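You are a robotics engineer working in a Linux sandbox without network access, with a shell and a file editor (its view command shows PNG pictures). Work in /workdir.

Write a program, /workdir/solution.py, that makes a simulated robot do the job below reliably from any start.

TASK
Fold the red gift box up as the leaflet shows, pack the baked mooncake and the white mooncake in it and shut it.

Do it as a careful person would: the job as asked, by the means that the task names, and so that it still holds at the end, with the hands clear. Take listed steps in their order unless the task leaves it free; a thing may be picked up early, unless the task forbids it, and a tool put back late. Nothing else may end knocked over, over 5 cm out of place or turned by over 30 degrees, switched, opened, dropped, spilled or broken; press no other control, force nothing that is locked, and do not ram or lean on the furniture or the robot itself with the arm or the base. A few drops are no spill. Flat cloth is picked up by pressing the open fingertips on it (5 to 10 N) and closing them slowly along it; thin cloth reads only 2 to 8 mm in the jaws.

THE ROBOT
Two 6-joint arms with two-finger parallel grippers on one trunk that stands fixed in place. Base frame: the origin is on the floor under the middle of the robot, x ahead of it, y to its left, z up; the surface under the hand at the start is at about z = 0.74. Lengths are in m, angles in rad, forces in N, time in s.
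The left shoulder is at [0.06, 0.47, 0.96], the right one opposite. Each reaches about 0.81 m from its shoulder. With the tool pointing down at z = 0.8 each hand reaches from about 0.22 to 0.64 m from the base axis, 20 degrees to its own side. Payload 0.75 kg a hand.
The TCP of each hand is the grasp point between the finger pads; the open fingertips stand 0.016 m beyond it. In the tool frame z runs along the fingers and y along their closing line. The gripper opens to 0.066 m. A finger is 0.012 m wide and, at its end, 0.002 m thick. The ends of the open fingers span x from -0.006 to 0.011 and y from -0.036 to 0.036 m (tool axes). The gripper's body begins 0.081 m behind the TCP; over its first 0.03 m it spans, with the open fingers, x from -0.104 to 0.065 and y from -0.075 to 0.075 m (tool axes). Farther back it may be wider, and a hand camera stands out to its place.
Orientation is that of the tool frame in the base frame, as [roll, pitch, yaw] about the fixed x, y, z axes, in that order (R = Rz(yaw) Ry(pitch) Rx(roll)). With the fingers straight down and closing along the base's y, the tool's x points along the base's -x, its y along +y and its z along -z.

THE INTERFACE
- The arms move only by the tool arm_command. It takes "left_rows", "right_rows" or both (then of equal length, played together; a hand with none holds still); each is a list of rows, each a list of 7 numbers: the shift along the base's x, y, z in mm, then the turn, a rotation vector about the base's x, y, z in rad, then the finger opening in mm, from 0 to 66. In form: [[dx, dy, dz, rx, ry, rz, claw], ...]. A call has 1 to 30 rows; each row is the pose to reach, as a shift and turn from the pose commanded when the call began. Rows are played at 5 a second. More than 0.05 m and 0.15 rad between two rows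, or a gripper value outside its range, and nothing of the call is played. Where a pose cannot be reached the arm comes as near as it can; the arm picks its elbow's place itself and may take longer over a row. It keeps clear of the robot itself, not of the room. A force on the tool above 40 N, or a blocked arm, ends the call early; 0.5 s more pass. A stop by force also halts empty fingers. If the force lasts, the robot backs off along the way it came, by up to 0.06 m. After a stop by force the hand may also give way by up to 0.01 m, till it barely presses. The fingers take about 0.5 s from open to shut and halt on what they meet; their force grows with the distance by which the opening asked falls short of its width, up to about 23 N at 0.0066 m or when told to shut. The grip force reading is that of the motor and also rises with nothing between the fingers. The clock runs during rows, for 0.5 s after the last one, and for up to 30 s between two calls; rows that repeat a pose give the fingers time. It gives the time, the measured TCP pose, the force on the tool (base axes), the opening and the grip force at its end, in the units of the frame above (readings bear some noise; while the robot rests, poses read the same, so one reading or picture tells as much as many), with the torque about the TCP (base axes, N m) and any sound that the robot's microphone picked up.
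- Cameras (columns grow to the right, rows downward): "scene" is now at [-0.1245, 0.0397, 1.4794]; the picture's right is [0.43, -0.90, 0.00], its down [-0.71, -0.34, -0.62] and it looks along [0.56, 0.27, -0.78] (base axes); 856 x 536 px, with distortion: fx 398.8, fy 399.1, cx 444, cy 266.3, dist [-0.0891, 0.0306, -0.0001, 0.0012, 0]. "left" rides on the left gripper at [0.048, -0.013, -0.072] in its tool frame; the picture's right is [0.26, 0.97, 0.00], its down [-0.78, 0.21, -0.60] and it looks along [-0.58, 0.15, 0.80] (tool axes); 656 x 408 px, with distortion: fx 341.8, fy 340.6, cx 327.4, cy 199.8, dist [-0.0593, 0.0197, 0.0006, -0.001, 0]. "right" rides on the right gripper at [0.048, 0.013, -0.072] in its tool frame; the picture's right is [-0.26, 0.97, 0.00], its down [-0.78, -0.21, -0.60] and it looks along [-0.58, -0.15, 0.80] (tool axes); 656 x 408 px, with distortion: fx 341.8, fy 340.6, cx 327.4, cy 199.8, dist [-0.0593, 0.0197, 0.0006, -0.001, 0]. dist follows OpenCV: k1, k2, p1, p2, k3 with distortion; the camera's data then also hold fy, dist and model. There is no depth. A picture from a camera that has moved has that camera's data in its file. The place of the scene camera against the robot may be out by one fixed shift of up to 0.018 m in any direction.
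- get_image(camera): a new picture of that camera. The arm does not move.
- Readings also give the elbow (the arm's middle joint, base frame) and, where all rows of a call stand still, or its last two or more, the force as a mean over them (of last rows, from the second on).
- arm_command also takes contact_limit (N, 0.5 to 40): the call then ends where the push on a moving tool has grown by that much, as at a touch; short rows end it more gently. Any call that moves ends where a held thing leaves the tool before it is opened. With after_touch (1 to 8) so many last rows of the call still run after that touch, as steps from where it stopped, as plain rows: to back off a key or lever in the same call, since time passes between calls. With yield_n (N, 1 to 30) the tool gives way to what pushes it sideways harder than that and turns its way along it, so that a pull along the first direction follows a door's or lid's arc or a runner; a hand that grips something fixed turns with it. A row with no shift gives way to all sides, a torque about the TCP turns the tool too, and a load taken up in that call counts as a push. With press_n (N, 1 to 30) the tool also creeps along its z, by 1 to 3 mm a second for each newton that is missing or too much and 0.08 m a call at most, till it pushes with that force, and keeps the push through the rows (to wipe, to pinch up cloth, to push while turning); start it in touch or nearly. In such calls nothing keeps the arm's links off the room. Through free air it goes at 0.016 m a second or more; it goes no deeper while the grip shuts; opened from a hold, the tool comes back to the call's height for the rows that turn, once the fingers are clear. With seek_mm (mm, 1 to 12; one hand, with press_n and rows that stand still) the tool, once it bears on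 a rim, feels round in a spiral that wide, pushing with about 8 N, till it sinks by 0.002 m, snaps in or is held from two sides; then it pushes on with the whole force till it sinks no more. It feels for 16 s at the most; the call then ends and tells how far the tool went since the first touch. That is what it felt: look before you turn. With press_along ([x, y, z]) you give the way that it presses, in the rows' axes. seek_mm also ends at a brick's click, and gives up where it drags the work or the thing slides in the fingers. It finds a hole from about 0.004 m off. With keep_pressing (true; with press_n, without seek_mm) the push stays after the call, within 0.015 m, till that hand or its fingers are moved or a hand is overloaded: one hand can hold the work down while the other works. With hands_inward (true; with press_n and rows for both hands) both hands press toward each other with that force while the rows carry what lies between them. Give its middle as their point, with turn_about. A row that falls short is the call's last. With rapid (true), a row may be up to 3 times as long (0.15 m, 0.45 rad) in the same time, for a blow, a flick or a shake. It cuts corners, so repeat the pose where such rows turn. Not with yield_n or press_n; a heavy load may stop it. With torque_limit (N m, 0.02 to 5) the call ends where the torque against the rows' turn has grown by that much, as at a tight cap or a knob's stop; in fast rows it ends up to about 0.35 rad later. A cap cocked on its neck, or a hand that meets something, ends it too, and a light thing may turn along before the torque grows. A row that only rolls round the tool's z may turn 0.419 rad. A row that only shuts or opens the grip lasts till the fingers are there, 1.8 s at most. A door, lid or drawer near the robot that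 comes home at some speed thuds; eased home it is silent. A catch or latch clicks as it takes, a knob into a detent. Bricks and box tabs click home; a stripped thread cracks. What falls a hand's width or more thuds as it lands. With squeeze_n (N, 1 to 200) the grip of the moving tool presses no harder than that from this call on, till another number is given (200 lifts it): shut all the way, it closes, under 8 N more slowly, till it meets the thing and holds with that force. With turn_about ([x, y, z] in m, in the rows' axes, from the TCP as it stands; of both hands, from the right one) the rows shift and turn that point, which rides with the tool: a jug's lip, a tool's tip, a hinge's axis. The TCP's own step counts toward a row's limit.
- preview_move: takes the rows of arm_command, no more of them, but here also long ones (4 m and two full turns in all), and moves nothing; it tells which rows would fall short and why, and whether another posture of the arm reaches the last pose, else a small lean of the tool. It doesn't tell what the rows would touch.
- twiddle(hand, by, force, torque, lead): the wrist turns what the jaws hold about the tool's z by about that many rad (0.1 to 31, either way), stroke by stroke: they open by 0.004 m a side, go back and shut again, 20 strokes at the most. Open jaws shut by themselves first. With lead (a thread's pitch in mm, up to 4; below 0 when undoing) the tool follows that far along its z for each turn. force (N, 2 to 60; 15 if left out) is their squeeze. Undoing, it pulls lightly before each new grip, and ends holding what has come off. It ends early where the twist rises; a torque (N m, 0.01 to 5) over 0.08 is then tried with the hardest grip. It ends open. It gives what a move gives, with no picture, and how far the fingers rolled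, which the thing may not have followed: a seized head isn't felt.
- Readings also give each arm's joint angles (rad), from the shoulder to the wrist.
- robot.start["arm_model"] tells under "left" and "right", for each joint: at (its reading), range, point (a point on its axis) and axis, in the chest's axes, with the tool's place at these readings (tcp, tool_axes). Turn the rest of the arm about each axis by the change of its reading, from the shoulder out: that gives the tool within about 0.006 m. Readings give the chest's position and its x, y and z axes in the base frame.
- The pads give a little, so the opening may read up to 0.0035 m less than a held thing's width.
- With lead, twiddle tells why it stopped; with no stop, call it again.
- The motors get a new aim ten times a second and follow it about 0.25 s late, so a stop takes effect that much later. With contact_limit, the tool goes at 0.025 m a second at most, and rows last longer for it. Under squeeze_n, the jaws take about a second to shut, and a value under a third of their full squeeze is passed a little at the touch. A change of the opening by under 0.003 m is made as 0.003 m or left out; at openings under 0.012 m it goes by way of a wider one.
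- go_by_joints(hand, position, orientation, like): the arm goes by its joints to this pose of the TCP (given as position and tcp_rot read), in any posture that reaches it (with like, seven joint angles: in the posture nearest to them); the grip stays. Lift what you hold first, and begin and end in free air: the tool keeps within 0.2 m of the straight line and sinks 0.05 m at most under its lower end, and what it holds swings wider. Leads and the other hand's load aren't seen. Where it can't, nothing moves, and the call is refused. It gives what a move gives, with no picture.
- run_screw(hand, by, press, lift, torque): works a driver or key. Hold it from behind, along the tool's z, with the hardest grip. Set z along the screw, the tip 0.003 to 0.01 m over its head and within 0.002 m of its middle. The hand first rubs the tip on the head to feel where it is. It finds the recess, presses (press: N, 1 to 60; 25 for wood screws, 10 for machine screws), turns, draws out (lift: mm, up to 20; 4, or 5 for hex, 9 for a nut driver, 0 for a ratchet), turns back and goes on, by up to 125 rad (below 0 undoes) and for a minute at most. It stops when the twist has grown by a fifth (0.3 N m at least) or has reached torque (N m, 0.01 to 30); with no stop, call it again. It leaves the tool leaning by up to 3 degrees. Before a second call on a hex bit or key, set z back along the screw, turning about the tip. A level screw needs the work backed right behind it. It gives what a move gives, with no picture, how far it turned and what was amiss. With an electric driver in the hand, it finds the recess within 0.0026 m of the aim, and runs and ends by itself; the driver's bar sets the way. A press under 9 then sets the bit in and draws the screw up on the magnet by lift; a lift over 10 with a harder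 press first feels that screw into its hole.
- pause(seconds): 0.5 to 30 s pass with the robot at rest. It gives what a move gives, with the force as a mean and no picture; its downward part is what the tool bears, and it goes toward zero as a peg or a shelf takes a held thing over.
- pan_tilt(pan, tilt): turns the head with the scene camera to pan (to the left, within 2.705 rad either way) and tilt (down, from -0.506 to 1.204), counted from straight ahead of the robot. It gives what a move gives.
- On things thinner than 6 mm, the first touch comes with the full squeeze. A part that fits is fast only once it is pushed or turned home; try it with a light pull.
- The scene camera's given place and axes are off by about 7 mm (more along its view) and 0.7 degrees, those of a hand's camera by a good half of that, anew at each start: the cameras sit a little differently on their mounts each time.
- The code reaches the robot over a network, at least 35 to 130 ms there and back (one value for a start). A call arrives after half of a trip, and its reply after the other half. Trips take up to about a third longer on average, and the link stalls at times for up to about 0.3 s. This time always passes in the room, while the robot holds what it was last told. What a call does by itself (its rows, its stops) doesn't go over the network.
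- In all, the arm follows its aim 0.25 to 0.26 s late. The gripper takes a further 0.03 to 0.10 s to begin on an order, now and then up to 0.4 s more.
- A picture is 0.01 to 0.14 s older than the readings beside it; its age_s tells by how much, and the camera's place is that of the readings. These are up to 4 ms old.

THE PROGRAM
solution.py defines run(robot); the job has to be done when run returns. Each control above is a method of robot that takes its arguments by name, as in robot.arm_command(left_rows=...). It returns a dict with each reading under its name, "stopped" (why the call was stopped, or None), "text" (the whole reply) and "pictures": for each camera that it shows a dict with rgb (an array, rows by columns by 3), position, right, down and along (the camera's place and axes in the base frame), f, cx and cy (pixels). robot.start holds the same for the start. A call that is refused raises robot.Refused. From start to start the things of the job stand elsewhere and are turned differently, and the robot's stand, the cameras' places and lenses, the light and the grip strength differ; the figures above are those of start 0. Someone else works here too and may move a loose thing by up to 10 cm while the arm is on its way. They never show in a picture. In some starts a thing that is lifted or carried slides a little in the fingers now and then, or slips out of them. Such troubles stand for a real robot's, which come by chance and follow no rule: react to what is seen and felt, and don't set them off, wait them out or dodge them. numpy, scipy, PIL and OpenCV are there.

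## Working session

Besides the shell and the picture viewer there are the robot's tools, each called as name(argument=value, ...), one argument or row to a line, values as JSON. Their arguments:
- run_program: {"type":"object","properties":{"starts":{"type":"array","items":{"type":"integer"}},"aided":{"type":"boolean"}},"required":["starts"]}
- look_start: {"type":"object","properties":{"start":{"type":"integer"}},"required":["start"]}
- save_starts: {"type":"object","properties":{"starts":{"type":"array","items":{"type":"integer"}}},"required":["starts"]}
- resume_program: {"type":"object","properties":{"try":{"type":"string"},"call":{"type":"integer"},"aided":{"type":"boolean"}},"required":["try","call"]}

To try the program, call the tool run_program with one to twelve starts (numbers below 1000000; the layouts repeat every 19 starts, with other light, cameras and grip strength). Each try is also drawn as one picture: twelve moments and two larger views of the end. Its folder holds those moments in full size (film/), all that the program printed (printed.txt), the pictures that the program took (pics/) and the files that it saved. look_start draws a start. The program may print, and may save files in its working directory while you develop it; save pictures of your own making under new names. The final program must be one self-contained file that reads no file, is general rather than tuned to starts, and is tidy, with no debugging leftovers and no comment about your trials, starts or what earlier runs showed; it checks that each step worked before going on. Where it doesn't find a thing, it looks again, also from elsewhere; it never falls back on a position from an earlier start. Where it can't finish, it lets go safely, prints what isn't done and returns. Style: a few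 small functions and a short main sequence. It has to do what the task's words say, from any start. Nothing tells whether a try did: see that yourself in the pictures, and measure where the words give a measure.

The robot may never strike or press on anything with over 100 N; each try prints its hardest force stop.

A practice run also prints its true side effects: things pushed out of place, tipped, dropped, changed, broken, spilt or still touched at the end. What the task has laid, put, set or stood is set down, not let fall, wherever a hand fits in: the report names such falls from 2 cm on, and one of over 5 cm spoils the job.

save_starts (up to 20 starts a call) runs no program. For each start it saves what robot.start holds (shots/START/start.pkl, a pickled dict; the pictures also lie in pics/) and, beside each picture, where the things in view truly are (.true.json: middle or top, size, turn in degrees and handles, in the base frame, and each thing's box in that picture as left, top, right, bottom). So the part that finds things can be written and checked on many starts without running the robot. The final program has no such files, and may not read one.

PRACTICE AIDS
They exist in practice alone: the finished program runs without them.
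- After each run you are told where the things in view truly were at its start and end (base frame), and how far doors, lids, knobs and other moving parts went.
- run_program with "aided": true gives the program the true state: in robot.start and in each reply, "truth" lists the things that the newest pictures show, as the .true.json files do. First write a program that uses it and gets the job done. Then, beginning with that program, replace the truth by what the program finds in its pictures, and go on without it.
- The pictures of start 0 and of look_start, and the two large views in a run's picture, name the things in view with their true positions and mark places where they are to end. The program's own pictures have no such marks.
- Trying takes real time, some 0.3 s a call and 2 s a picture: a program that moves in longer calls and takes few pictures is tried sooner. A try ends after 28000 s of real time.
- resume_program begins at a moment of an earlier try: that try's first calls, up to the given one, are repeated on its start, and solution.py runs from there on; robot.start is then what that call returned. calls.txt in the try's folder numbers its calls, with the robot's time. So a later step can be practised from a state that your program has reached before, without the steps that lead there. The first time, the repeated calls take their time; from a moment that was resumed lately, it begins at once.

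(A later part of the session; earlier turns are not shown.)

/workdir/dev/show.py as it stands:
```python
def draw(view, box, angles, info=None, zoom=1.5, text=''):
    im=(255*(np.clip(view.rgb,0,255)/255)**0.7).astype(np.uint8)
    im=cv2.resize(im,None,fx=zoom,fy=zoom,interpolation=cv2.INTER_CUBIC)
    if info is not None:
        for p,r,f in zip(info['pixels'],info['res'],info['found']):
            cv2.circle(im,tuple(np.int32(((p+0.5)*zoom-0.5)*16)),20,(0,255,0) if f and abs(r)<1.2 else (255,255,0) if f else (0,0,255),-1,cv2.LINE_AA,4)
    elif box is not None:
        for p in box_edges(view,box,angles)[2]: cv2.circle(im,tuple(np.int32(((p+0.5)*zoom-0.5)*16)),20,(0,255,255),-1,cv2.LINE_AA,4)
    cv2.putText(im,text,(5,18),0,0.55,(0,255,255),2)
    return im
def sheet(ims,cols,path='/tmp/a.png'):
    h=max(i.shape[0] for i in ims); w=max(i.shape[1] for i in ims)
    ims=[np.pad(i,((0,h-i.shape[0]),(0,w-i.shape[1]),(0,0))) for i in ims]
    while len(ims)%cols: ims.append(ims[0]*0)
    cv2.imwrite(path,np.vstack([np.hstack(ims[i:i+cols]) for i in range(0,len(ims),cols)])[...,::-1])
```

```bash
cd /workdir/dev; wc -l *.py | tail -80; cat mk.sh; cat geom.py box.py
```

```text
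   211 arm.py
    31 base0.py
    45 base1.py
    46 base2.py
   113 box.py
    66 cakes.py
    54 dbg.py
    18 e1.py
    22 e10.py
    25 e11.py
     2 e12.py
    24 e13.py
    20 e14.py
    30 e15.py
    24 e16.py
    22 e17.py
    18 e18.py
    44 e19.py
    21 e2.py
    21 e20.py
    16 e21.py
    28 e22.py
    22 e23.py
     6 e24.py
    28 e25.py
     6 e26.py
    13 e27.py
     5 e28.py
    19 e29.py
    26 e3.py
    30 e30.py
    30 e31.py
     8 e32.py
     6 e33.py
    12 e34.py
    13 e35.py
    14 e36.py
    16 e37.py
    20 e38.py
     6 e39.py
    18 e4.py
    21 e40.py
     9 e41.py
     6 e42.py
    10 e43.py
    12 e44.py
     9 e45.py
     4 e46.py
     9 e5.py
    30 e6.py
    30 e7.py
    33 e8.py
    35 e9.py
    39 fake.py
    31 fitlag.py
    28 geo.py
    47 geom.py
    25 k.py
    18 kin.py
     8 looks.py
    14 mont.py
    19 plot.py
    19 relook.py
    15 show.py
   563 steps.py
    16 util.py
   187 vis.py
   185 world.py
    47 x1.py
    15 x2.py
  2683 total
#!/bin/bash
# mk.sh file... : geom box vis arm world show dbg + files
cd /workdir/dev; cat geom.py box.py vis.py arm.py world.py steps.py cakes.py show.py dbg.py "$@" > ../solution.py
import re
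from itertools import product
from types import SimpleNamespace

import cv2
import numpy as np
import scipy.linalg
from scipy.spatial import cKDTree
from scipy.spatial.transform import Rotation

X, Y, Z = np.eye(3)
TABLE = 740.0                      # all lengths are in mm


def unit(v):
    v = np.asarray(v, float)
    return v / np.linalg.norm(v)


def rot(axis, degrees):
    return cv2.Rodrigues(unit(axis) * np.radians(degrees))[0]


def rotvec(R):
    return Rotation.from_matrix(R).as_rotvec()


def frame(R=np.eye(3), p=(0, 0, 0)):
    T = np.eye(4)
    T[:3, :3], T[:3, 3] = R, p
    return T


def about(point, R):
    return frame(R, point - R @ point)


def nudge(point, step):
    """A shift step[:3] with a turn step[3:] about the point."""
    return frame(p=step[:3]) @ about(point, cv2.Rodrigues(np.array(step[3:], float))[0])


def apply(T, points):
    return np.asarray(points, float) @ T[:3, :3].T + T[:3, 3]


inv = np.linalg.inv

# ---------------------------------------------------------------- the box
# Box frame: origin on the table under the middle of the bottom, y toward the lid.
CARD = 2.9


def mirrored(half):
    return half + [(-x, y) for x, y in reversed(half)]


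def make_panels():
    """name: (parent, point on the hinge, direction away from the hinge, outline), lying flat."""
    panels = {
        'bottom': (None, (0, 0), (0, 1), mirrored([(81.5, -51.6), (81.5, 51.6)])),
        'front': ('bottom', (0, -51.6), (0, -1), mirrored([(82.7, -102.8), (82.7, -56), (81, -51.6)])),
        'top': ('front', (0, -102.8), (0, -1), mirrored([(78.5, -109.6), (78.5, -102.8)])),
        'inner': ('top', (0, -109.6), (0, -1), mirrored(
            [(27.5, -157.8), (30, -160.8), (60, -160.8), (62.5, -157.8), (76.2, -157.8), (78.5, -109.6)])),
        'back': ('bottom', (0, 51.6), (0, 1), mirrored([(80.9, 51.6), (80.9, 102.6)])),
        'lid': ('back', (0, 102.6), (0, 1), mirrored([(76.9, 102.6), (76.9, 195.6)])),
        'flap': ('lid', (0, 195.6), (0, 1), mirrored([(71.5, 195.6), (60, 237.7)])),
    }
    for s, mark in ((1, '+'), (-1, '-')):
        for name, parent, hinge, away, outline in (
                ('side', 'bottom', (81.5, 0), (1, 0), [(81.5, -48.2), (132, -48.2), (132, 48.2), (81.5, 48.2)]),
                ('fear', 'side' + mark, (106, -48.2), (0, -1),
                 [(84.3, -48.2), (84.3, -107.3), (120, -107.3), (130.2, -87), (130.2, -48.2)]),
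                ('bear', 'side' + mark, (106, 48.2), (0, 1),
                 [(130.2, 48.2), (130.2, 87), (119.5, 106.4), (84, 106.4), (84, 48.2)]),
                ('wing', 'lid', (76.9, 164.5), (1, 0),
                 [(76.9, 108.5), (84, 109.5), (92, 115), (101, 124), (108, 135), (119, 157), (119, 172), (76.9, 189.5)])):
            panels[name + mark] = (parent, (s * hinge[0], hinge[1]), (s * away[0], away[1]),
                                   [(s * x, y) for x, y in outline][::s])
    return panels


PANELS = make_panels()
SLOTS = [[(s * x, y) for x, y in ((26, -47.2), (26, -42.3), (63, -42.3), (63, -47.2))][::s] for s in (1, -1)]


def fold(angles):
    """The frame of each panel in the box frame, at these hinge angles."""
    frames = {}
    for name, (parent, hinge, away, _) in PANELS.items():
        turn = rot(np.cross((*away, 0), Z), angles.get(name, 0))
        frames[name] = frames.get(parent, np.eye(4)) @ about(np.array((*hinge, CARD / 2)), turn)
    return frames


def family(names):
    """These panels and all that hang on them."""
    names = list(names)
    for name, (parent, *_) in PANELS.items():
        names += [name] * (parent in names)
    return names


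def make_outline():
    """Points along all edges: panel, place, outward normal, and the crease on which each lies."""
    rows = []
    for name, (_, _, _, outline) in PANELS.items():
        for loop in [outline] + (SLOTS if name == 'bottom' else []):
            for a, b in zip(np.array(loop), np.roll(loop, -1, 0)):
                count = int(np.linalg.norm(b - a) / 3)
                normal = np.cross((*unit(b - a), 0), Z) if count else None
                for point in np.linspace(a, b, count + 2)[1:-1]:
                    crease = [n for n, (parent, hinge, away, _) in PANELS.items() if parent and name in (n, parent)
                              and abs(np.dot(point - hinge, away)) < 0.1]
                    rows.append((name, (*point, CARD / 2), normal, crease[0] if crease else ''))
    return [np.array(column) for column in zip(*rows)]


def make_chart():
    """Which panel covers each square millimetre of the flat blank."""
    chart = np.full((500, 500), -1, np.int32)
    for i, (_, _, _, outline) in enumerate(PANELS.values()):
        cv2.fillPoly(chart, [np.int32(np.round(outline)) + 250], i)
    return chart


OUTLINE, CHART = make_outline(), make_chart()


def hidden(points, eye, frames):
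    """Which of these points (box frame) lie behind a panel."""
    behind = np.zeros(len(points), bool)
    for i, T in enumerate(frames.values()):
        p, e = apply(inv(T), points) - Z * CARD / 2, apply(inv(T), eye) - Z * CARD / 2
        share = p[:, 2] / (p[:, 2] - e[2] + 1e-9)
        hit = np.clip(p + share[:, None] * (e - p) + 250.5, 0, 499).astype(int)
        behind |= (share > 0) & (share < 1) & (abs(p[:, 2]) > 0.2) & (CHART[hit[:, 1], hit[:, 0]] == i)
    return behind


def visible_edges(eye, angles):
    """The edge points seen from the eye: their panels, places and normals in the panels' own frames."""
    names, points, normals, creases = OUTLINE
    frames, points = fold(angles), points.copy()
    keep = np.array([not c or angles.get(c, 0) > 40 for c in creases]) & (names != 'top')
    keep &= (names != creases) | ~np.isin(names, ('wing+', 'wing-', 'flap'))
    for name, T in frames.items():
        sight = apply(inv(T), eye) - points[names == name]
        points[names == name, 2] += CARD / 2 * np.sign(sight[:, 2])
        keep[names == name] &= abs(sight[:, 2]) > 0.12 * np.linalg.norm(sight, axis=1)
    keep &= ~hidden(carry(frames, names, points), eye, frames)
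    return names[keep], points[keep], normals[keep]


def carry(frames, names, points):
    placed = np.empty_like(points)
    for name, T in frames.items():
        placed[names == name] = apply(T, points[names == name])
    return placed
```

```bash
cd /workdir/dev; cat vis.py arm.py
```

```text
# ---------------------------------------------------------------- pictures
PIVOT = np.array([0, 0, 100.0])            # near the fingertips, in a hand camera's frame


class View:
    """A picture with its camera, and maps of what is red card and what is dark robot."""

    def __init__(self, picture):
        self.pose = frame(np.array([picture[k] for k in ('right', 'down', 'along')]).T,
                          np.array(picture['position']) * 1000)
        self.picture = picture
        self.focal = np.array([picture['f'], picture.get('fy', picture['f'])])
        self.middle = np.array([picture['cx'], picture['cy']])
        self.dist = np.array(picture.get('dist', np.zeros(5)))
        self.rgb = cv2.GaussianBlur(np.float32(picture['rgb']), (0, 0), 0.8)
        self.log = np.log(self.rgb + 8)
        r, g, b = self.log.transpose(2, 0, 1)
        self.red = np.clip((r - g - np.maximum(g - b, 0) - 0.28) / 0.2, 0, 1)
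        light = self.rgb.max(2)
        dark = (light < 0.5 * np.percentile(light, 97)) & (self.red < 0.3)
        self.dark = np.float32(cv2.morphologyEx(np.uint8(dark), cv2.MORPH_OPEN, np.ones((7, 7))))
        self.near_dark = cv2.dilate(self.dark, np.ones((7, 7)))

    def pixels(self, points):
        """Points in the camera's frame to pixels."""
        depth = np.maximum(points[..., 2], 5)
        x, y = np.clip(points[..., 0] / depth, -2, 2), np.clip(points[..., 1] / depth, -2, 2)
        k1, k2, p1, p2, _ = self.dist
        rr = x * x + y * y
        gain = 1 + k1 * rr + k2 * rr * rr
        return self.middle + self.focal * np.stack([x * gain + 2 * p1 * x * y + p2 * (rr + 2 * x * x),
                                                    y * gain + 2 * p2 * x * y + p1 * (rr + 2 * y * y)], -1)

    def rays(self, pixels):
        K = np.array([[self.focal[0], 0, self.middle[0]], [0, self.focal[1], self.middle[1]], [0, 0, 1]])
        flat = cv2.undistortPoints(np.float64(pixels).reshape(-1, 1, 2), K, self.dist)[:, 0]
        return np.c_[flat, np.ones(len(flat))]

    def sample(self, image, pixels):
        return cv2.remap(image, np.float32(pixels), None, cv2.INTER_LINEAR, borderMode=cv2.BORDER_REPLICATE)

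    def holds(self, pixels, margin=3):
        return ((pixels > margin) & (pixels < np.array(self.red.shape[::-1]) - margin)).all(-1)

    def card_edges(self, pixels, normals, reach):
        """How strongly red card ends at each whole step along the normals, within the reach."""
        line = pixels[:, None] + np.arange(-reach - 4, reach + 5)[None, :, None] * normals[:, None]
        log, red, dark = (self.sample(image, line) for image in (self.log, self.red, self.dark))
        step = np.linalg.norm(log[:, 5:-3] - log[:, 3:-5], axis=2)
        return step * red[:, 2:-6] * (1 - np.maximum(dark[:, 8:], dark[:, 6:-2])) * self.holds(line[:, 4:-4])


def peaks(strength, floor):
    """For each row the offset of the best peak from the middle, near ones preferred, and whether there is one."""
    reach = strength.shape[1] // 2
    offsets = np.arange(-reach, reach + 1)
    a, b, c = strength[:, :-2], strength[:, 1:-1], strength[:, 2:]
    worth = np.where((b >= a) & (b > c) & (b > floor), np.minimum(b, 0.5), 0) * (1 - 0.7 * abs(offsets[1:-1]) / reach)
    rows, best = np.arange(len(b)), worth.argmax(1)
    a, b, c = a[rows, best], b[rows, best], c[rows, best]
    return offsets[best + 1] + 0.5 * (a - c) / np.minimum(a - 2 * b + c, -1e-6), worth[rows, best] > 0


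def image_edges(view, points, tangents, outward):
    """Pixels and outward image normals of edge points given in the camera's frame."""
    pixels = view.pixels(points)
    normals = (view.pixels(points + tangents) - pixels)[:, ::-1] * (1, -1)
    normals *= np.sign(((view.pixels(points + outward) - pixels) * normals).sum(1))[:, None]
    return pixels, normals / (np.linalg.norm(normals, axis=1)[:, None] + 1e-9)


def box_edges(view, box, angles, skip=(), masked=True):
    """The box's edges as they should appear; box is its frame in the camera's frame."""
    names, points, normals = visible_edges(inv(box)[:3, 3], angles)
    frames = {name: box @ T for name, T in fold(angles).items()}
    placed = carry(frames, names, points)
    pixels, across = image_edges(view, placed, carry(frames, names, points + np.cross(normals, Z)) - placed,
                                 carry(frames, names, points + normals) - placed)
    keep = view.holds(pixels) & (placed[:, 2] > 20) & ~np.isin(names, skip)
    if masked and keep.any():
        keep[keep] = view.sample(view.near_dark, pixels[keep, None])[:, 0] < 0.5
    return names[keep], points[keep], pixels[keep], across[keep]


def scan_hinge(view, box, angles, name, skip):
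    """The angle of this hinge that suits the picture best, whatever was expected."""
    def support(angle):
        _, _, pixels, normals = box_edges(view, box, {**angles, name: angle}, skip)
        strength = view.card_edges(pixels, normals, 3) * (1 - abs(np.arange(-3, 4)) / 8) if len(pixels) else np.zeros((0, 1))
        return (np.interp(strength.max(1), (0.03, 0.15), (-0.6, 0.6)).sum()) - min(abs(angle - angles[name]) / 8, 4)

    return max(np.arange(-56., 150, 2), key=support)


def fit_box(view, box, spread, angles, free, reaches, x, skip=()):
    """Move the box (a frame in the camera's frame) and its free hinges onto the picture's edges.

    spread is the covariance of its shift and turn about the fingertips, free the uncertainty of each
    free hinge. Gives that shift and turn, their covariance, the angles, and the share of edges found."""
    scale = scipy.linalg.block_diag(np.linalg.cholesky(spread), np.diag(list(free.values())))

    def state(x):
        x = scale @ x
        return nudge(PIVOT, x[:6]) @ box, {**angles, **{n: angles.get(n, 0) + d for n, d in zip(free, x[6:])}}

    def project(x):
        T, bends = state(x)
        return view.pixels(apply(T, carry(fold(bends), names, points)))

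    for reach in reaches:
        names, points, pixels, normals = box_edges(view, *state(x), skip)
        if len(names) < 10:
            return None
        offset, found = peaks(view.card_edges(pixels, normals, reach), 0.08)
        J = np.stack([((project(x + 0.01 * e) - pixels) * normals).sum(1) / 0.01 for e in np.eye(len(x))], 1)
        step, H = robust_step(J, offset, found, x, max(reach / 6, 0.6), 0.15)
        x += step
    good = found & (abs(offset - J @ step) < 1.5)
    spread = scale @ inv(H) @ scale.T
    return SimpleNamespace(step=(scale @ x)[:6], spread=spread[:6, :6], angles=state(x)[1],
                           doubt=dict(zip(free, np.sqrt(np.diag(spread)[6:]))),
                           support={n: np.where(found, 1, -2)[names == n].sum() for n in PANELS},
                           count=good.sum(), share=good.mean(), box=state(x)[0],
                           info=dict(pixels=pixels, res=offset - J @ step, found=found, names=names))


def find_edges(view, box, spread, angles, doubt, unsure):
    """The best fit from several starts: first without the unsure hinges, which are then sought one by one."""
    wide = np.sqrt(np.trace(spread[:3, :3])) > 6 or any(d > 6 for n, d in doubt.items() if n not in unsure)
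    fit = None
    for seed in range(12):
        new = fit_box(view, box, spread, angles, doubt, (40, 40) * int(wide) + (24, 14, 8, 5, 3, 3),
                      np.random.default_rng(seed).normal(size=6 + len(doubt)) * (seed > 0), family(unsure))
        if new and (fit is None or new.count > fit.count):
            fit = new
        if fit and fit.share > 0.8 - 0.03 * seed:
            break
    if fit and unsure:
        angles = dict(fit.angles)
        for i, name in enumerate(unsure):
            angles[name] = scan_hinge(view, fit.box, angles, name, family(unsure[i + 1:]))
        start = np.r_[np.linalg.solve(np.linalg.cholesky(spread), fit.step), np.zeros(len(doubt))]
        fit = fit_box(view, box, spread, angles, {**doubt, **dict.fromkeys(unsure, 6)}, (8, 5, 3, 3), start)
    return fit


def finger_edges(gap):
    """Points, tangents and outward directions along the outline of both fingertips (tool frame)."""
    rows = []
    for side in (1, -1):
        a, b, a_up, b_up = (np.array([[8.75, 0.4, 16.85], [-1.3, 0, 15.95], [15, 13.55, -14], [-18.5, 4.6, -34]])
                            + Y * gap / 2) * (1, side, 1)
        for start, end, outward in ((a, a_up, X), (b, b_up, -X), (a, b, Z)):
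            rows += [(point, unit(end - start), outward) for point in np.linspace(start, end, 14)[2:-2]]
    return [np.array(column) for column in zip(*rows)]


def fit_fingers(view, tool, gap):
    """The tool's frame in the camera's frame, from the outline of the fingertips; None if they don't show."""
    points, tangents, outward = finger_edges(gap)
    sigma, x = np.array([4, 4, 5, 0.004, 0.004, 0.004]), np.zeros(6)

    def state(x):
        return nudge(np.zeros(3), x * sigma) @ tool

    for reach in (45, 45, 30, 15, 8, 4, 3):
        T = state(x)
        pixels, normals = image_edges(view, apply(T, points), tangents @ T[:3, :3].T, outward @ T[:3, :3].T)
        line = pixels[:, None] + np.arange(-reach - 4, reach + 5)[None, :, None] * normals[:, None]
        light, dark = view.sample(view.rgb.max(2), line), view.sample(view.dark, line)
        offset, found = peaks((light[:, 5:-3] - light[:, 3:-5]) / 200 * dark[:, :-8] * (1 - dark[:, 8:]), 0.08)
        J = np.stack([((view.pixels(apply(state(x + 0.01 * e), points)) - pixels) * normals).sum(1) / 0.01
                      for e in np.eye(6)], 1)
        step = robust_step(J, offset, found, x, max(reach / 5, 0.5))[0]
        x += step
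    return state(x) if (found & (abs(offset - J @ step) < 1)).mean() > 0.85 else None


def robust_step(J, offset, found, x, scale, worth=1.0):
    """A least-squares step that shrugs off false matches; x is in units of its own uncertainty."""
    step = np.zeros(len(x))
    for _ in range(8):
        weight = worth * found / (scale ** 2 + (offset - J @ step) ** 2)
        H = J.T @ (J * weight[:, None]) + np.eye(len(x))
        step = np.linalg.solve(H, J.T @ (weight * offset) - x)
    return step, H

# ---------------------------------------------------------------- the arms
SHOULDER = {'left': np.array([60., 470, 960]), 'right': np.array([60., -470, 960])}
UPPER, FOREARM, HAND = np.array([59.55, 0, 300]), 300.0, 199.8
PLAY = np.array([4.8, 10.4, 7.8, 2, 2, 4]) / 1000          # rad that friction holds each joint back
GIVE = np.array([4, 2.6, 2.65, 11, 7, 20]) / 1000          # rad that it gives for each N m
DOWN = np.diag([-1., 1, -1])
TIP = np.array([3.7, 0, 16.3])                             # between the fingertips, in the tool's frame


class Trouble(Exception):
    """A step did not go as planned."""


def spin(axis, angle):
    return cv2.Rodrigues(axis * angle)[0]


def chain(side, q):
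    """The tool's frame, and a point on each joint's axis and that axis."""
    waist = spin(Z, q[0])
    upper = waist @ spin(Y, q[1])
    fore = upper @ spin(Y, q[2])
    rolled = fore @ spin(Z, q[3])
    tool = rolled @ spin(Y, q[4]) @ spin(Z, q[5])
    shoulder = SHOULDER[side]
    elbow = shoulder + upper @ UPPER
    wrist = elbow + fore[:, 2] * FOREARM
    return (frame(tool, wrist + tool[:, 2] * HAND), np.array([shoulder, shoulder, elbow, wrist, wrist, wrist]),
            np.array([Z, waist[:, 1], waist[:, 1], fore[:, 2], rolled[:, 1], tool[:, 2]]))


def joints(side, T):
    """The joint angles that put the tool there."""
    x, y, z = T[:3, 3] - T[:3, 2] * HAND - SHOULDER[side]
    upper, offset, out = np.linalg.norm(UPPER), np.arctan2(UPPER[0], UPPER[2]), np.hypot(x, y)
    bend = np.arccos(np.clip((out ** 2 + z ** 2 - upper ** 2 - FOREARM ** 2) / (2 * upper * FOREARM), -1, 1))
    q = [np.arctan2(y, x), np.arctan2(out, z) - np.arctan2(FOREARM * np.sin(bend), upper + FOREARM * np.cos(bend))
         - offset, bend + offset]
    M = (spin(Z, q[0]) @ spin(Y, q[1] + q[2])).T @ T[:3, :3]
    return np.array(q + [np.arctan2(M[1, 2], M[0, 2]), np.arccos(np.clip(M[2, 2], -1, 1)), np.arctan2(M[2, 1], -M[2, 0])])


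def strain(side, T):
    """How near this pose takes the arm to its limits; from 1 on it is out of bounds."""
    _, shoulder, elbow, roll, pitch, turn = np.degrees(joints(side, T))
    return max((95 - elbow) / 55, (elbow - 120) / 40, (shoulder - 30) / 36, (abs(roll) - 70) / 60,
               (45 - pitch) / 30, (pitch - 90) / 30, (abs(turn) - 120) / 45, 0)


def give(side, q, push):
    """How far the joints give under the arm's own weight and while the fingertips push with this force."""
    tool, points, axes = chain(side, q)
    torque = np.zeros(6)
    for force, place, count in ((-7.8 * Z, points[1:3].mean(0), 2), (-7.8 * Z, points[2:4].mean(0), 3),
                                (-8.8 * Z, apply(tool, (-10, 0, -110)), 6), (-push, apply(tool, TIP), 6)):
        torque[:count] += (axes * np.cross(place - points, force / 1000)).sum(1)[:count]
    return GIVE * torque


def between(side, A, B, share):
    """On the straight way from A to B, turned as the joints would turn it."""
    a, b = joints(side, A), joints(side, B)
    turn = rotvec(B[:3, :3] @ A[:3, :3].T)
    direct = np.linalg.norm(turn) < 0.3 and abs(a - b).max() < 1
    R = spin(turn, share) @ A[:3, :3] if direct else chain(side, a + (b - a) * share)[0][:3, :3]
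    return frame(R, A[:3, 3] + (B[:3, 3] - A[:3, 3]) * share)


def apart(A, B):
    """Distance and angle (degrees) between two frames."""
    return np.linalg.norm(A[:3, 3] - B[:3, 3]), np.degrees(np.linalg.norm(rotvec(A[:3, :3] @ B[:3, :3].T)))


def wrapped(angle):
    return (angle + np.pi) % (2 * np.pi) - np.pi


class Arm:
    """One arm, driven in true poses: its errors of reading, its sag and its friction are allowed for."""
    MIDDLE = np.array([400, 150, TABLE])

    def __init__(self, robot, side):
        self.robot, self.side = robot, side
        self.signs = np.array([-1, 1, 1, -1, 1, -1]) if side == 'left' else np.ones(6)
        self.error = np.zeros(12)          # of the six joints; shift and turn of the whole arm
        self.laden = False                 # whether it carries a cake
        self.mount = None                  # the tool in the camera's frame
        self.clicks = 0                    # heard while it moved
        self.take(robot.start)
        self.command, self.aim, self.gap = self.read, self.read, round(self.opening)
        self.lead, self.trim, self.push = np.zeros(6), np.zeros(3), np.zeros(3)

    def take(self, reply):
        self.read = frame(Rotation.from_euler('xyz', reply[self.side + '_tcp_rot']).as_matrix(),
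                          np.array(reply[self.side + '_position']) * 1000)
        self.q = np.delete(reply[self.side + '_joint angles'], 2) * self.signs
        self.q[:3] = joints(self.side, self.read)[:3]
        self.opening = reply[self.side + '_finger_gap'] * 1000
        self.reply = reply
        self.clicks += str(reply.get('heard')).count('click')

    def pose(self, error=None):
        error = self.error if error is None else error
        return nudge(self.MIDDLE, error[6:]) @ chain(self.side, self.q + error[:6])[0]

    def motors(self, T):
        return joints(self.side, inv(nudge(self.MIDDLE, self.error[6:])) @ T) - self.error[:6]

    def anchor(self, T):
        """Go there by the joints, which also makes the commanded pose known."""
        q = self.motors(T)
        self.aim, self.lead, self.push = T, np.zeros(6), np.zeros(3)
        self.command = chain(self.side, q - give(self.side, q, self.push))[0]
        self.take(self.robot.go_by_joints(
            hand=self.side, position=(self.command[:3, 3] / 1000).tolist(), like=np.insert(q * self.signs, 2, 0).tolist(),
            orientation=Rotation.from_matrix(self.command[:3, :3]).as_euler('xyz').tolist()))

    def rows(self, steps):
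        """Rows for these (pose, opening, push) steps, which become the arm's aim."""
        start, before, rows = self.command, self.motors(self.aim), []
        for self.aim, self.gap, self.push in steps:
            last, q = self.command, self.motors(frame(p=self.trim) @ self.aim)
            self.lead = np.clip(self.lead + 10 * wrapped(self.motors(self.aim) - before), -PLAY, PLAY)
            before = self.motors(self.aim)
            self.command = chain(self.side, q + self.lead - give(self.side, q, self.push))[0]
            count = int(max(np.divide(apart(last, self.command), (48, 8.2)))) + 1
            for T in (between(self.side, last, self.command, (i + 1) / count) for i in range(count)):
                rows.append([*map(float, T[:3, 3] - start[:3, 3]), *map(float, rotvec(T[:3, :3] @ start[:3, :3].T)),
                             float(np.clip(self.gap, 0, 66))])
        return rows

    def steps(self, path, pace):
        """The waypoints (pose[, opening[, push]]) cut into steps of at most pace mm."""
        steps, (A, a, f) = [], (self.aim, self.gap, self.push)
        for B, b, g in ((*point, None, None)[:3] for point in path):
            b, g = a if b is None else b, np.zeros(3) if g is None else g
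            turn = sum(apart(between(self.side, A, B, i / 4), between(self.side, A, B, (i + 1) / 4))[1] for i in range(4))
            count = int(max(apart(A, B)[0] + np.linalg.norm(g - f), turn * max(pace / 6.5, 1.2), abs(b - a) / 2) / pace) + 1
            steps += [(between(self.side, A, B, s), a + (b - a) * s, f + (g - f) * s) for s in np.arange(1, count + 1) / count]
            A, a, f = B, b, g
        return steps

    def follow(self, path, pace=8, **options):
        steps = self.steps(path, pace)
        while steps:
            self.take(self.robot.arm_command(**{self.side + '_rows': self.rows(steps[:26])}, **options))
            why = self.reply['stopped'] or 'out of reach' * ('out of reach' in self.reply['text'])
            if why:
                self.command, self.aim, self.lead, self.push = self.read, self.pose(), np.zeros(6), np.zeros(3)
                if 'left the tool' not in why or self.laden:
                    raise Trouble(f'the {self.side} arm stopped short: {why}')
                print('   (left the tool)',why[:30])
            steps = self.steps(steps[int(re.search(r'row (\d+)', why + ' row 26')[1]):], pace * 2) if why else steps[26:]

    def go(self, T=None, gap=None, push=None, pace=30, **options):
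        self.follow([(self.aim if T is None else T, gap, push)], pace, **options)

    def rise(self, height, gap=None):
        self.go(frame(p=Z * height) @ self.aim, gap, pace=min(30, height / 2))

    def insist(self, direction, most):
        """Push harder along this direction, with at most so many N, until the hand has got to its aim."""
        for _ in range(5):
            miss = (self.aim[:3, 3] - self.pose()[:3, 3]) @ direction
            more = min(0.9 * miss, most - self.push @ direction)
            if more < 1:
                break
            self.go(push=self.push + more * direction, pace=4)
        return miss

    def settle(self, within=0.7):
        """In free air: take out what is left between the aim and the pose."""
        for _ in range(4):
            aim, miss = self.aim, self.aim[:3, 3] - self.pose()[:3, 3]
            if not within < np.linalg.norm(miss) < 8:
                break
            self.trim = np.clip(self.trim + 0.4 * miss, -4, 4)
            self.aim = self.pose()
            self.go(aim)


def lean(azimuth, tilt, heading):
    """A hand whose closing line heads that way when upright, leaning back toward the azimuth (all in degrees)."""
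    return rot(rot(Z, azimuth) @ Y, tilt) @ rot(Z, heading - 90) @ DOWN


def fingertip(R, point, finger=0, gap=0):
    """The pose with this finger's tip (+1, -1; 0: between both) over the point and its lowest corner at that height."""
    corners = [(x, s * (gap / 2 + y), 0) for x in (-5, 5) for y in (0, 2) for s in ((finger,) if finger else (1, -1))]
    offset = R @ (TIP + Y * finger * gap / 2)
    offset[2] = ((TIP + corners) @ R[2]).min()
    return frame(R, point - offset)


def block(*spans):
    """Points on a grid that fills these (from, to) spans."""
    axes = [np.linspace(a, b, int(abs(b - a) / 16) + 2) for a, b in spans]
    return np.stack(np.meshgrid(*axes), -1).reshape(-1, 3)


BODY = np.vstack([block((-22, 22), (-75, 75), (-69, -100)), block((45, 65), (-25, 25), (-68, -100)),
                  block((-108, -22), (-22, 22), (-89, -124)), block((-30, 30), (-32, 32), (-115, -215))])
FINGER = np.array([(x, y, TIP[2] - d) for d in np.arange(0, 85, 6) for x in (-1.3 - 0.345 * d, 3.7, 8.75 + 0.2 * d)
                   for y in (0.09 * d, 2 + 0.46 * d)])


def hull(T, gap, pad=0):
    """Points on the hand; its body may be padded."""
    body = BODY + pad * np.sign(BODY - (0, 0, -100))
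    return apply(T, np.vstack([body] + [(FINGER + Y * gap / 2) * (1, s, 1) for s in (1, -1)]))
```

```bash
cd /workdir/dev; cat world.py cakes.py
```

```text
# ---------------------------------------------------------------- what is known
CAKE_RADIUS, CAKE_HEIGHT = 27.5, 31.0
PLATFORM = (182, 872)                      # the robot's own platform lies nearer and lower than this


class World:
    """The arms and the box, with one joint estimate of the arms' errors and the box's place."""
    ARM_SPREAD = np.r_[np.radians([0.8, 0.8, 0.8, 2.5, 3, 4]), 7, 7, 7, np.radians([0.4, 0.4, 0.4])]
    JITTER = np.r_[[0.45] * 3, [0.002] * 3]

    def __init__(self, robot):
        self.robot = robot
        self.arms = self.left, self.right = Arm(robot, 'left'), Arm(robot, 'right')
        self.state = np.zeros(27)
        self.left.error, self.right.error, self.place = self.state[:12], self.state[12:24], self.state[24:]
        self.spread = np.diag(np.r_[self.ARM_SPREAD, self.ARM_SPREAD, 0, 0, 0] ** 2)
        self.angles = {name: 0.0 for name in PANELS}
        self.doubt = {}                    # of the hinges that have been bent, in degrees
        self.cakes, self.edge = [], None

    def other(self, arm):
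        return self.right if arm is self.left else self.left

    def clicks(self):
        return self.left.clicks + self.right.clicks

    def box(self, place=None):
        x, y, yaw = self.place if place is None else place
        return frame(spin(Z, yaw), (x, y, TABLE))

    def panel(self, name, changed=()):
        return self.box() @ fold({**self.angles, **dict(changed)})[name]

    def hinge(self, name, changed=()):
        """A frame on this hinge: x leads away from it in the parent's plane, z is the parent's inward normal."""
        parent, point, away, _ = PANELS[name]
        return self.panel(parent, changed) @ frame(np.array([(*away, 0), np.cross(Z, (*away, 0)), Z]).T, (*point, CARD / 2))

    def loosen(self, shift, turn):
        """The box may have moved by about so many mm and degrees."""
        self.spread[24:, 24:] += np.diag([shift, shift, np.radians(turn)]) ** 2

    def expect(self, name, angle, doubt):
        self.angles[name] = angle
        self.doubt = {n: d for n, d in {**self.doubt, name: doubt}.items() if d}

    def view(self, arm):
        view = self.lens = View(self.robot.get_image(camera=arm.side)['pictures'][arm.side])
        if arm.mount is None:
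            arm.mount = fit_fingers(view, inv(view.pose) @ arm.read, arm.opening)
        return view

    def look(self, arm, *unsure):
        """Update the estimate from this hand's picture, seeking the unsure hinges anew; the first one must show."""
        view = self.view(arm)
        if arm.mount is None:
            return False
        part = slice(0, 12) if arm is self.left else slice(12, 24)

        def seen(state):
            return arm.mount @ inv(arm.pose(state[part])) @ self.box(state[24:])

        box, G = seen(self.state), np.zeros((6, 27))
        for i in range(27):
            change = seen(self.state + 1e-4 * np.eye(27)[i]) @ inv(box)
            G[:, i] = np.r_[apply(change, PIVOT) - PIVOT, rotvec(change[:3, :3])] / 1e-4
        spread = G @ self.spread @ G.T + np.diag(self.JITTER ** 2)
        fit = find_edges(view, box, spread, self.angles, self.doubt, unsure)
        DEBUG(self, arm, view, box, fit, spread, unsure)
        if fit is None or fit.count < 40 or fit.share < 0.65:
            return False
        vague = [n for n in unsure if sum(fit.support[m] for m in family([n])) < 12 or fit.doubt[n] > 2.5]
        if unsure and unsure[0] in vague:
            return False
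        gain = self.spread @ G.T @ inv(spread)
        self.state += gain @ fit.step
        self.spread -= gain @ (spread - fit.spread) @ gain.T
        self.angles.update({name: angle for name, angle in fit.angles.items() if name not in vague})
        self.doubt.update({name: max(doubt, 1.5) for name, doubt in fit.doubt.items() if name not in vague})
        return True

    def viewpoints(self, arm, names):
        """Poses of this hand from which these panels show their angles well, the best first."""
        target = np.mean([apply(self.panel(n), (*np.mean(PANELS[n][3], 0), 0)) for n in names], 0)
        other = hull(self.other(arm).aim, self.other(arm).gap, 10)
        views = []
        for tilt, heading, distance in product((5, 30), range(0, 360, 30), (170, 220)):
            R = lean(bearing(SHOULDER[arm.side] - target), tilt, heading)
            views.append(Move(arm, [(frame(R, target - R @ apply(inv(arm.mount), np.array([0, -0.15, 1]) * distance)), 66)]))
        views = self.rank(views, np.vstack([self.obstacles(), other]))
        for view in views:
            T = view.path[0][0]
            box = arm.mount @ inv(T) @ self.box()
            hands = apply(arm.mount @ inv(T), np.vstack([hull(T, 66), other]))
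            panels, points, pixels, normals = box_edges(self.lens, box, self.angles, masked=False)
            clear = cKDTree(self.lens.pixels(hands[hands[:, 2] > 15])).query(pixels)[0] > 20
            worth = [min(clear[~np.isin(panels, family(names))].sum(), 150) / 3]
            for name in names:
                turned = apply(box, carry(fold({**self.angles, name: self.angles[name] + 1}), panels, points))
                worth.append(np.minimum(abs(((self.lens.pixels(turned) - pixels) * normals).sum(1)), 1.5)[clear].sum())
            view.penalty = view.cost / 2 + sum(apart(arm.aim, T)) / 600 + sum(20 / (value + 1) for value in worth)
        return [view.path[0][0] for view in sorted(views, key=lambda view: view.penalty)]

    def inspect(self, arm, *names):
        """Find the box's place and measure these hinges, from several places if need be."""
        if not names and self.look(arm):
            return
        tried = []
        for T in self.viewpoints(arm, names or ['bottom']):
            if len(tried) < 4 and all(apart(T, A)[1] > 35 for A in tried):
                tried.append(T)
                self.travel(arm, T, 66)
                if self.look(arm, *names):
                    return
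                self.loosen(8, 4)
        raise Trouble(f"cannot make out the box's {' and '.join(names) or 'place'}")

    def card(self):
        """Points all over the card, in the box's frame, and the panel of each."""
        names = np.array(list(PANELS))[CHART[SURFACE[:, 1] + 250, SURFACE[:, 0] + 250]]
        return names, carry(fold(self.angles), names, SURFACE + Z * CARD / 2)

    def obstacles(self, spare=()):
        """Points on the cakes and on the raised panels, except the spared ones."""
        names, card = self.card()
        return np.vstack([apply(self.box(), card[(card[:, 2] > 8) & ~np.isin(names, spare)]), np.zeros((1, 3))]
                         + [cake + CAKE for cake in self.cakes])

    def cost(self, arm, poses, obstacles):
        """How awkward these (pose, opening) pairs are for the arm; from 1 on they cannot be used."""
        costs = [strain(arm.side, pose[0]) for pose in poses]
        if max(costs) >= 1:
            return max(costs) + 10
        for T, gap, *_ in poses:
            x, y, z = (points := hull(T, gap)).T
            room = min(obstacles.query(points, distance_upper_bound=20)[0].min(), z[:len(BODY)].min() - TABLE,
                       np.maximum(x - PLATFORM[0], z - PLATFORM[1]).min() + 4, self.beyond(points).min())
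            costs.append(max(16 - room, 0) / 12)
        return max(costs) + 0.1 * np.mean(costs) - 0.1

    def beyond(self, points):
        """How far these points keep from what stands around the free part of the table."""
        x, y, z = np.moveaxis(points, -1, 0)
        return np.minimum(np.max([self.edge + 310 + np.minimum(0.5 * (z - TABLE), 70) - x, y - 120, z - 1020], 0),
                          np.max([self.edge + 170 - x, 430 - y, z - 1020], 0))

    def rank(self, options, obstacles):
        """The usable ones of these moves, the least awkward first."""
        tree = cKDTree(obstacles)
        moves = [SimpleNamespace(**{**vars(move), 'cost': self.cost(move.arm, sample(move.path), tree)}) for move in options]
        return sorted((move for move in moves if move.cost < 1), key=lambda move: move.cost + move.penalty)

    def travel(self, arm, T, gap=None, spare=()):
        """Take the hand there by a way that keeps clear of everything."""
        gap, other = arm.gap if gap is None else gap, self.other(arm)
        obstacles = cKDTree(np.vstack([self.obstacles(spare), hull(other.aim, other.gap, 6)]))

        def lifted(A, height):
            return frame(p=Z * max(TABLE + height - A[2, 3], 0)) @ A

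        def awkward(way):
            poses = [(between(arm.side, A, B, share), max(gap, arm.gap)) for A, B in zip([arm.aim] + way, way)
                     for share in np.linspace(0, 1, 3 + int(apart(A, B)[0] / 20 + apart(A, B)[1] / 10))[1:-1]]
            return self.cost(arm, poses, obstacles)

        ways = [[T]] + [[lifted(arm.aim, height), *via, lifted(T, height), T]
                        for via in ([], [REST[arm.side]]) for height in (90, 130, 180, 250)]
        enough = max(0.6, self.cost(arm, [(arm.aim, arm.gap), (T, gap)], obstacles) + 0.05)
        way = next((way for way in ways if awkward(way) < enough), None) or min(ways, key=awkward)
        arm.follow([(A, gap) for A in way], 40)

    def park(self, arm):
        if apart(arm.aim, REST[arm.side])[0] > 20:
            self.travel(arm, REST[arm.side])


def sample(path):
    return path[::len(path) // 6 + 1] + path[-1:] * (len(path) > 5)


SURFACE = np.array([(x, y, 0) for x in range(-132, 133, 6) for y in range(-160, 240, 6) if CHART[y + 250, x + 250] >= 0])
CAKE = np.array([(r * np.cos(a), r * np.sin(a), z) for a in np.arange(0, 6.28, 0.3)
                 for r, z in ((CAKE_RADIUS, 8), (CAKE_RADIUS, 19), (CAKE_RADIUS, CAKE_HEIGHT), (13, CAKE_HEIGHT))])
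REST = {'left': frame(lean(0, 0, 60), (290, 370, 930)), 'right': frame(lean(0, 0, 120), (290, -270, 930))}

# ---------------------------------------------------------------- the cakes
GRIP_HEIGHT = 17


def grip(centre, heading, tilt):
    R = rot(rot(Z, heading) @ X, tilt) @ lean(0, 0, heading)
    return frame(R, centre + Z * GRIP_HEIGHT - R @ TIP)


def carry_cake(world, index, goals):
    """Take a cake with a light grip and set it down on one of these (place, heading of the jaws or None)."""
    cake = world.cakes.pop(index)
    moves = [Move(arm, [(grip(cake, heading, tilt), 66), (grip(goal, heading, tilt), 60)], abs(tilt) / 100, how=(heading, tilt), goal=goal)
             for arm, goal, heading, tilt in product(world.arms, goals, range(0, 360, 20), (0, 15, -15, 30, -30))]
    move = best(world, moves, world.obstacles(), 'carry a cake')
    arm = move.arm
    world.park(world.other(arm))
    world.travel(arm, raised(move.path[0][0], 60), 66)
    DEBUGPIC(world.view(arm))
    arm.go(raised(move.path[0][0], 22), pace=15)
    arm.settle()
    arm.go(move.path[0][0], pace=8)
    arm.follow([(arm.aim, 0)], 40, squeeze_n=4)
    arm.follow([(arm.aim, 0)] * 5, 40)
    print('grip',arm.opening,arm.reply[arm.side+'_gripper_force'])
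    arm.rise(70)
    arm.go(raised(move.path[1][0], 70), pace=20)
    arm.go(raised(move.path[1][0], 10), pace=15)
    arm.settle()
    print('grip',arm.opening,arm.reply[arm.side+'_gripper_force'])
    arm.go(move.path[1][0], pace=4)
    arm.follow([(arm.aim, 62)] * 4, 40, squeeze_n=200)
    arm.rise(60)
    world.cakes.insert(index, move.goal)


def pack_cake(world, index, s):
    cake = world.cakes.pop(index)
    goal = apply(world.box(), (31 * s, 1.7, CARD))
    yaw = np.degrees(world.place[2])
    moves = [Move(arm, [(grip(cake, yaw + heading, tilt), 66), (raised(grip(goal, yaw + heading, tilt), 2), 58)], abs(tilt) / 100)
             for arm, heading, tilt in product(world.arms, (40, -40, 140, -140), (0, 8, -8))]
    move = best(world, moves, world.obstacles([n for n in PANELS if n not in family(['lid'])]), 'pack a cake')
    arm = move.arm
    world.park(world.other(arm))
    world.travel(arm, raised(move.path[0][0], 60), 66)
    DEBUGPIC(world.view(arm))
    arm.go(raised(move.path[0][0], 22), pace=15)
    arm.settle()
    arm.go(move.path[0][0], pace=8)
    arm.follow([(arm.aim, 0)], 40, squeeze_n=4)
    arm.follow([(arm.aim, 0)] * 5, 40)
    print('grip',arm.opening,arm.reply[arm.side+'_gripper_force'])
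    DEBUGPIC(world.view(arm))
    arm.rise(70)
    arm.go(raised(move.path[1][0], 65), pace=20)
    DEBUGPIC(world.view(arm))
    arm.go(raised(move.path[1][0], 10), pace=15)
    arm.settle()
    print('grip',arm.opening,arm.reply[arm.side+'_gripper_force'])
    arm.go(raised(move.path[1][0],-2), pace=4)
    arm.follow([(arm.aim, 59)] * 4, 40, squeeze_n=200)
    arm.rise(80)
    DEBUGPIC(world.view(arm))
    world.cakes.insert(index, goal)
```

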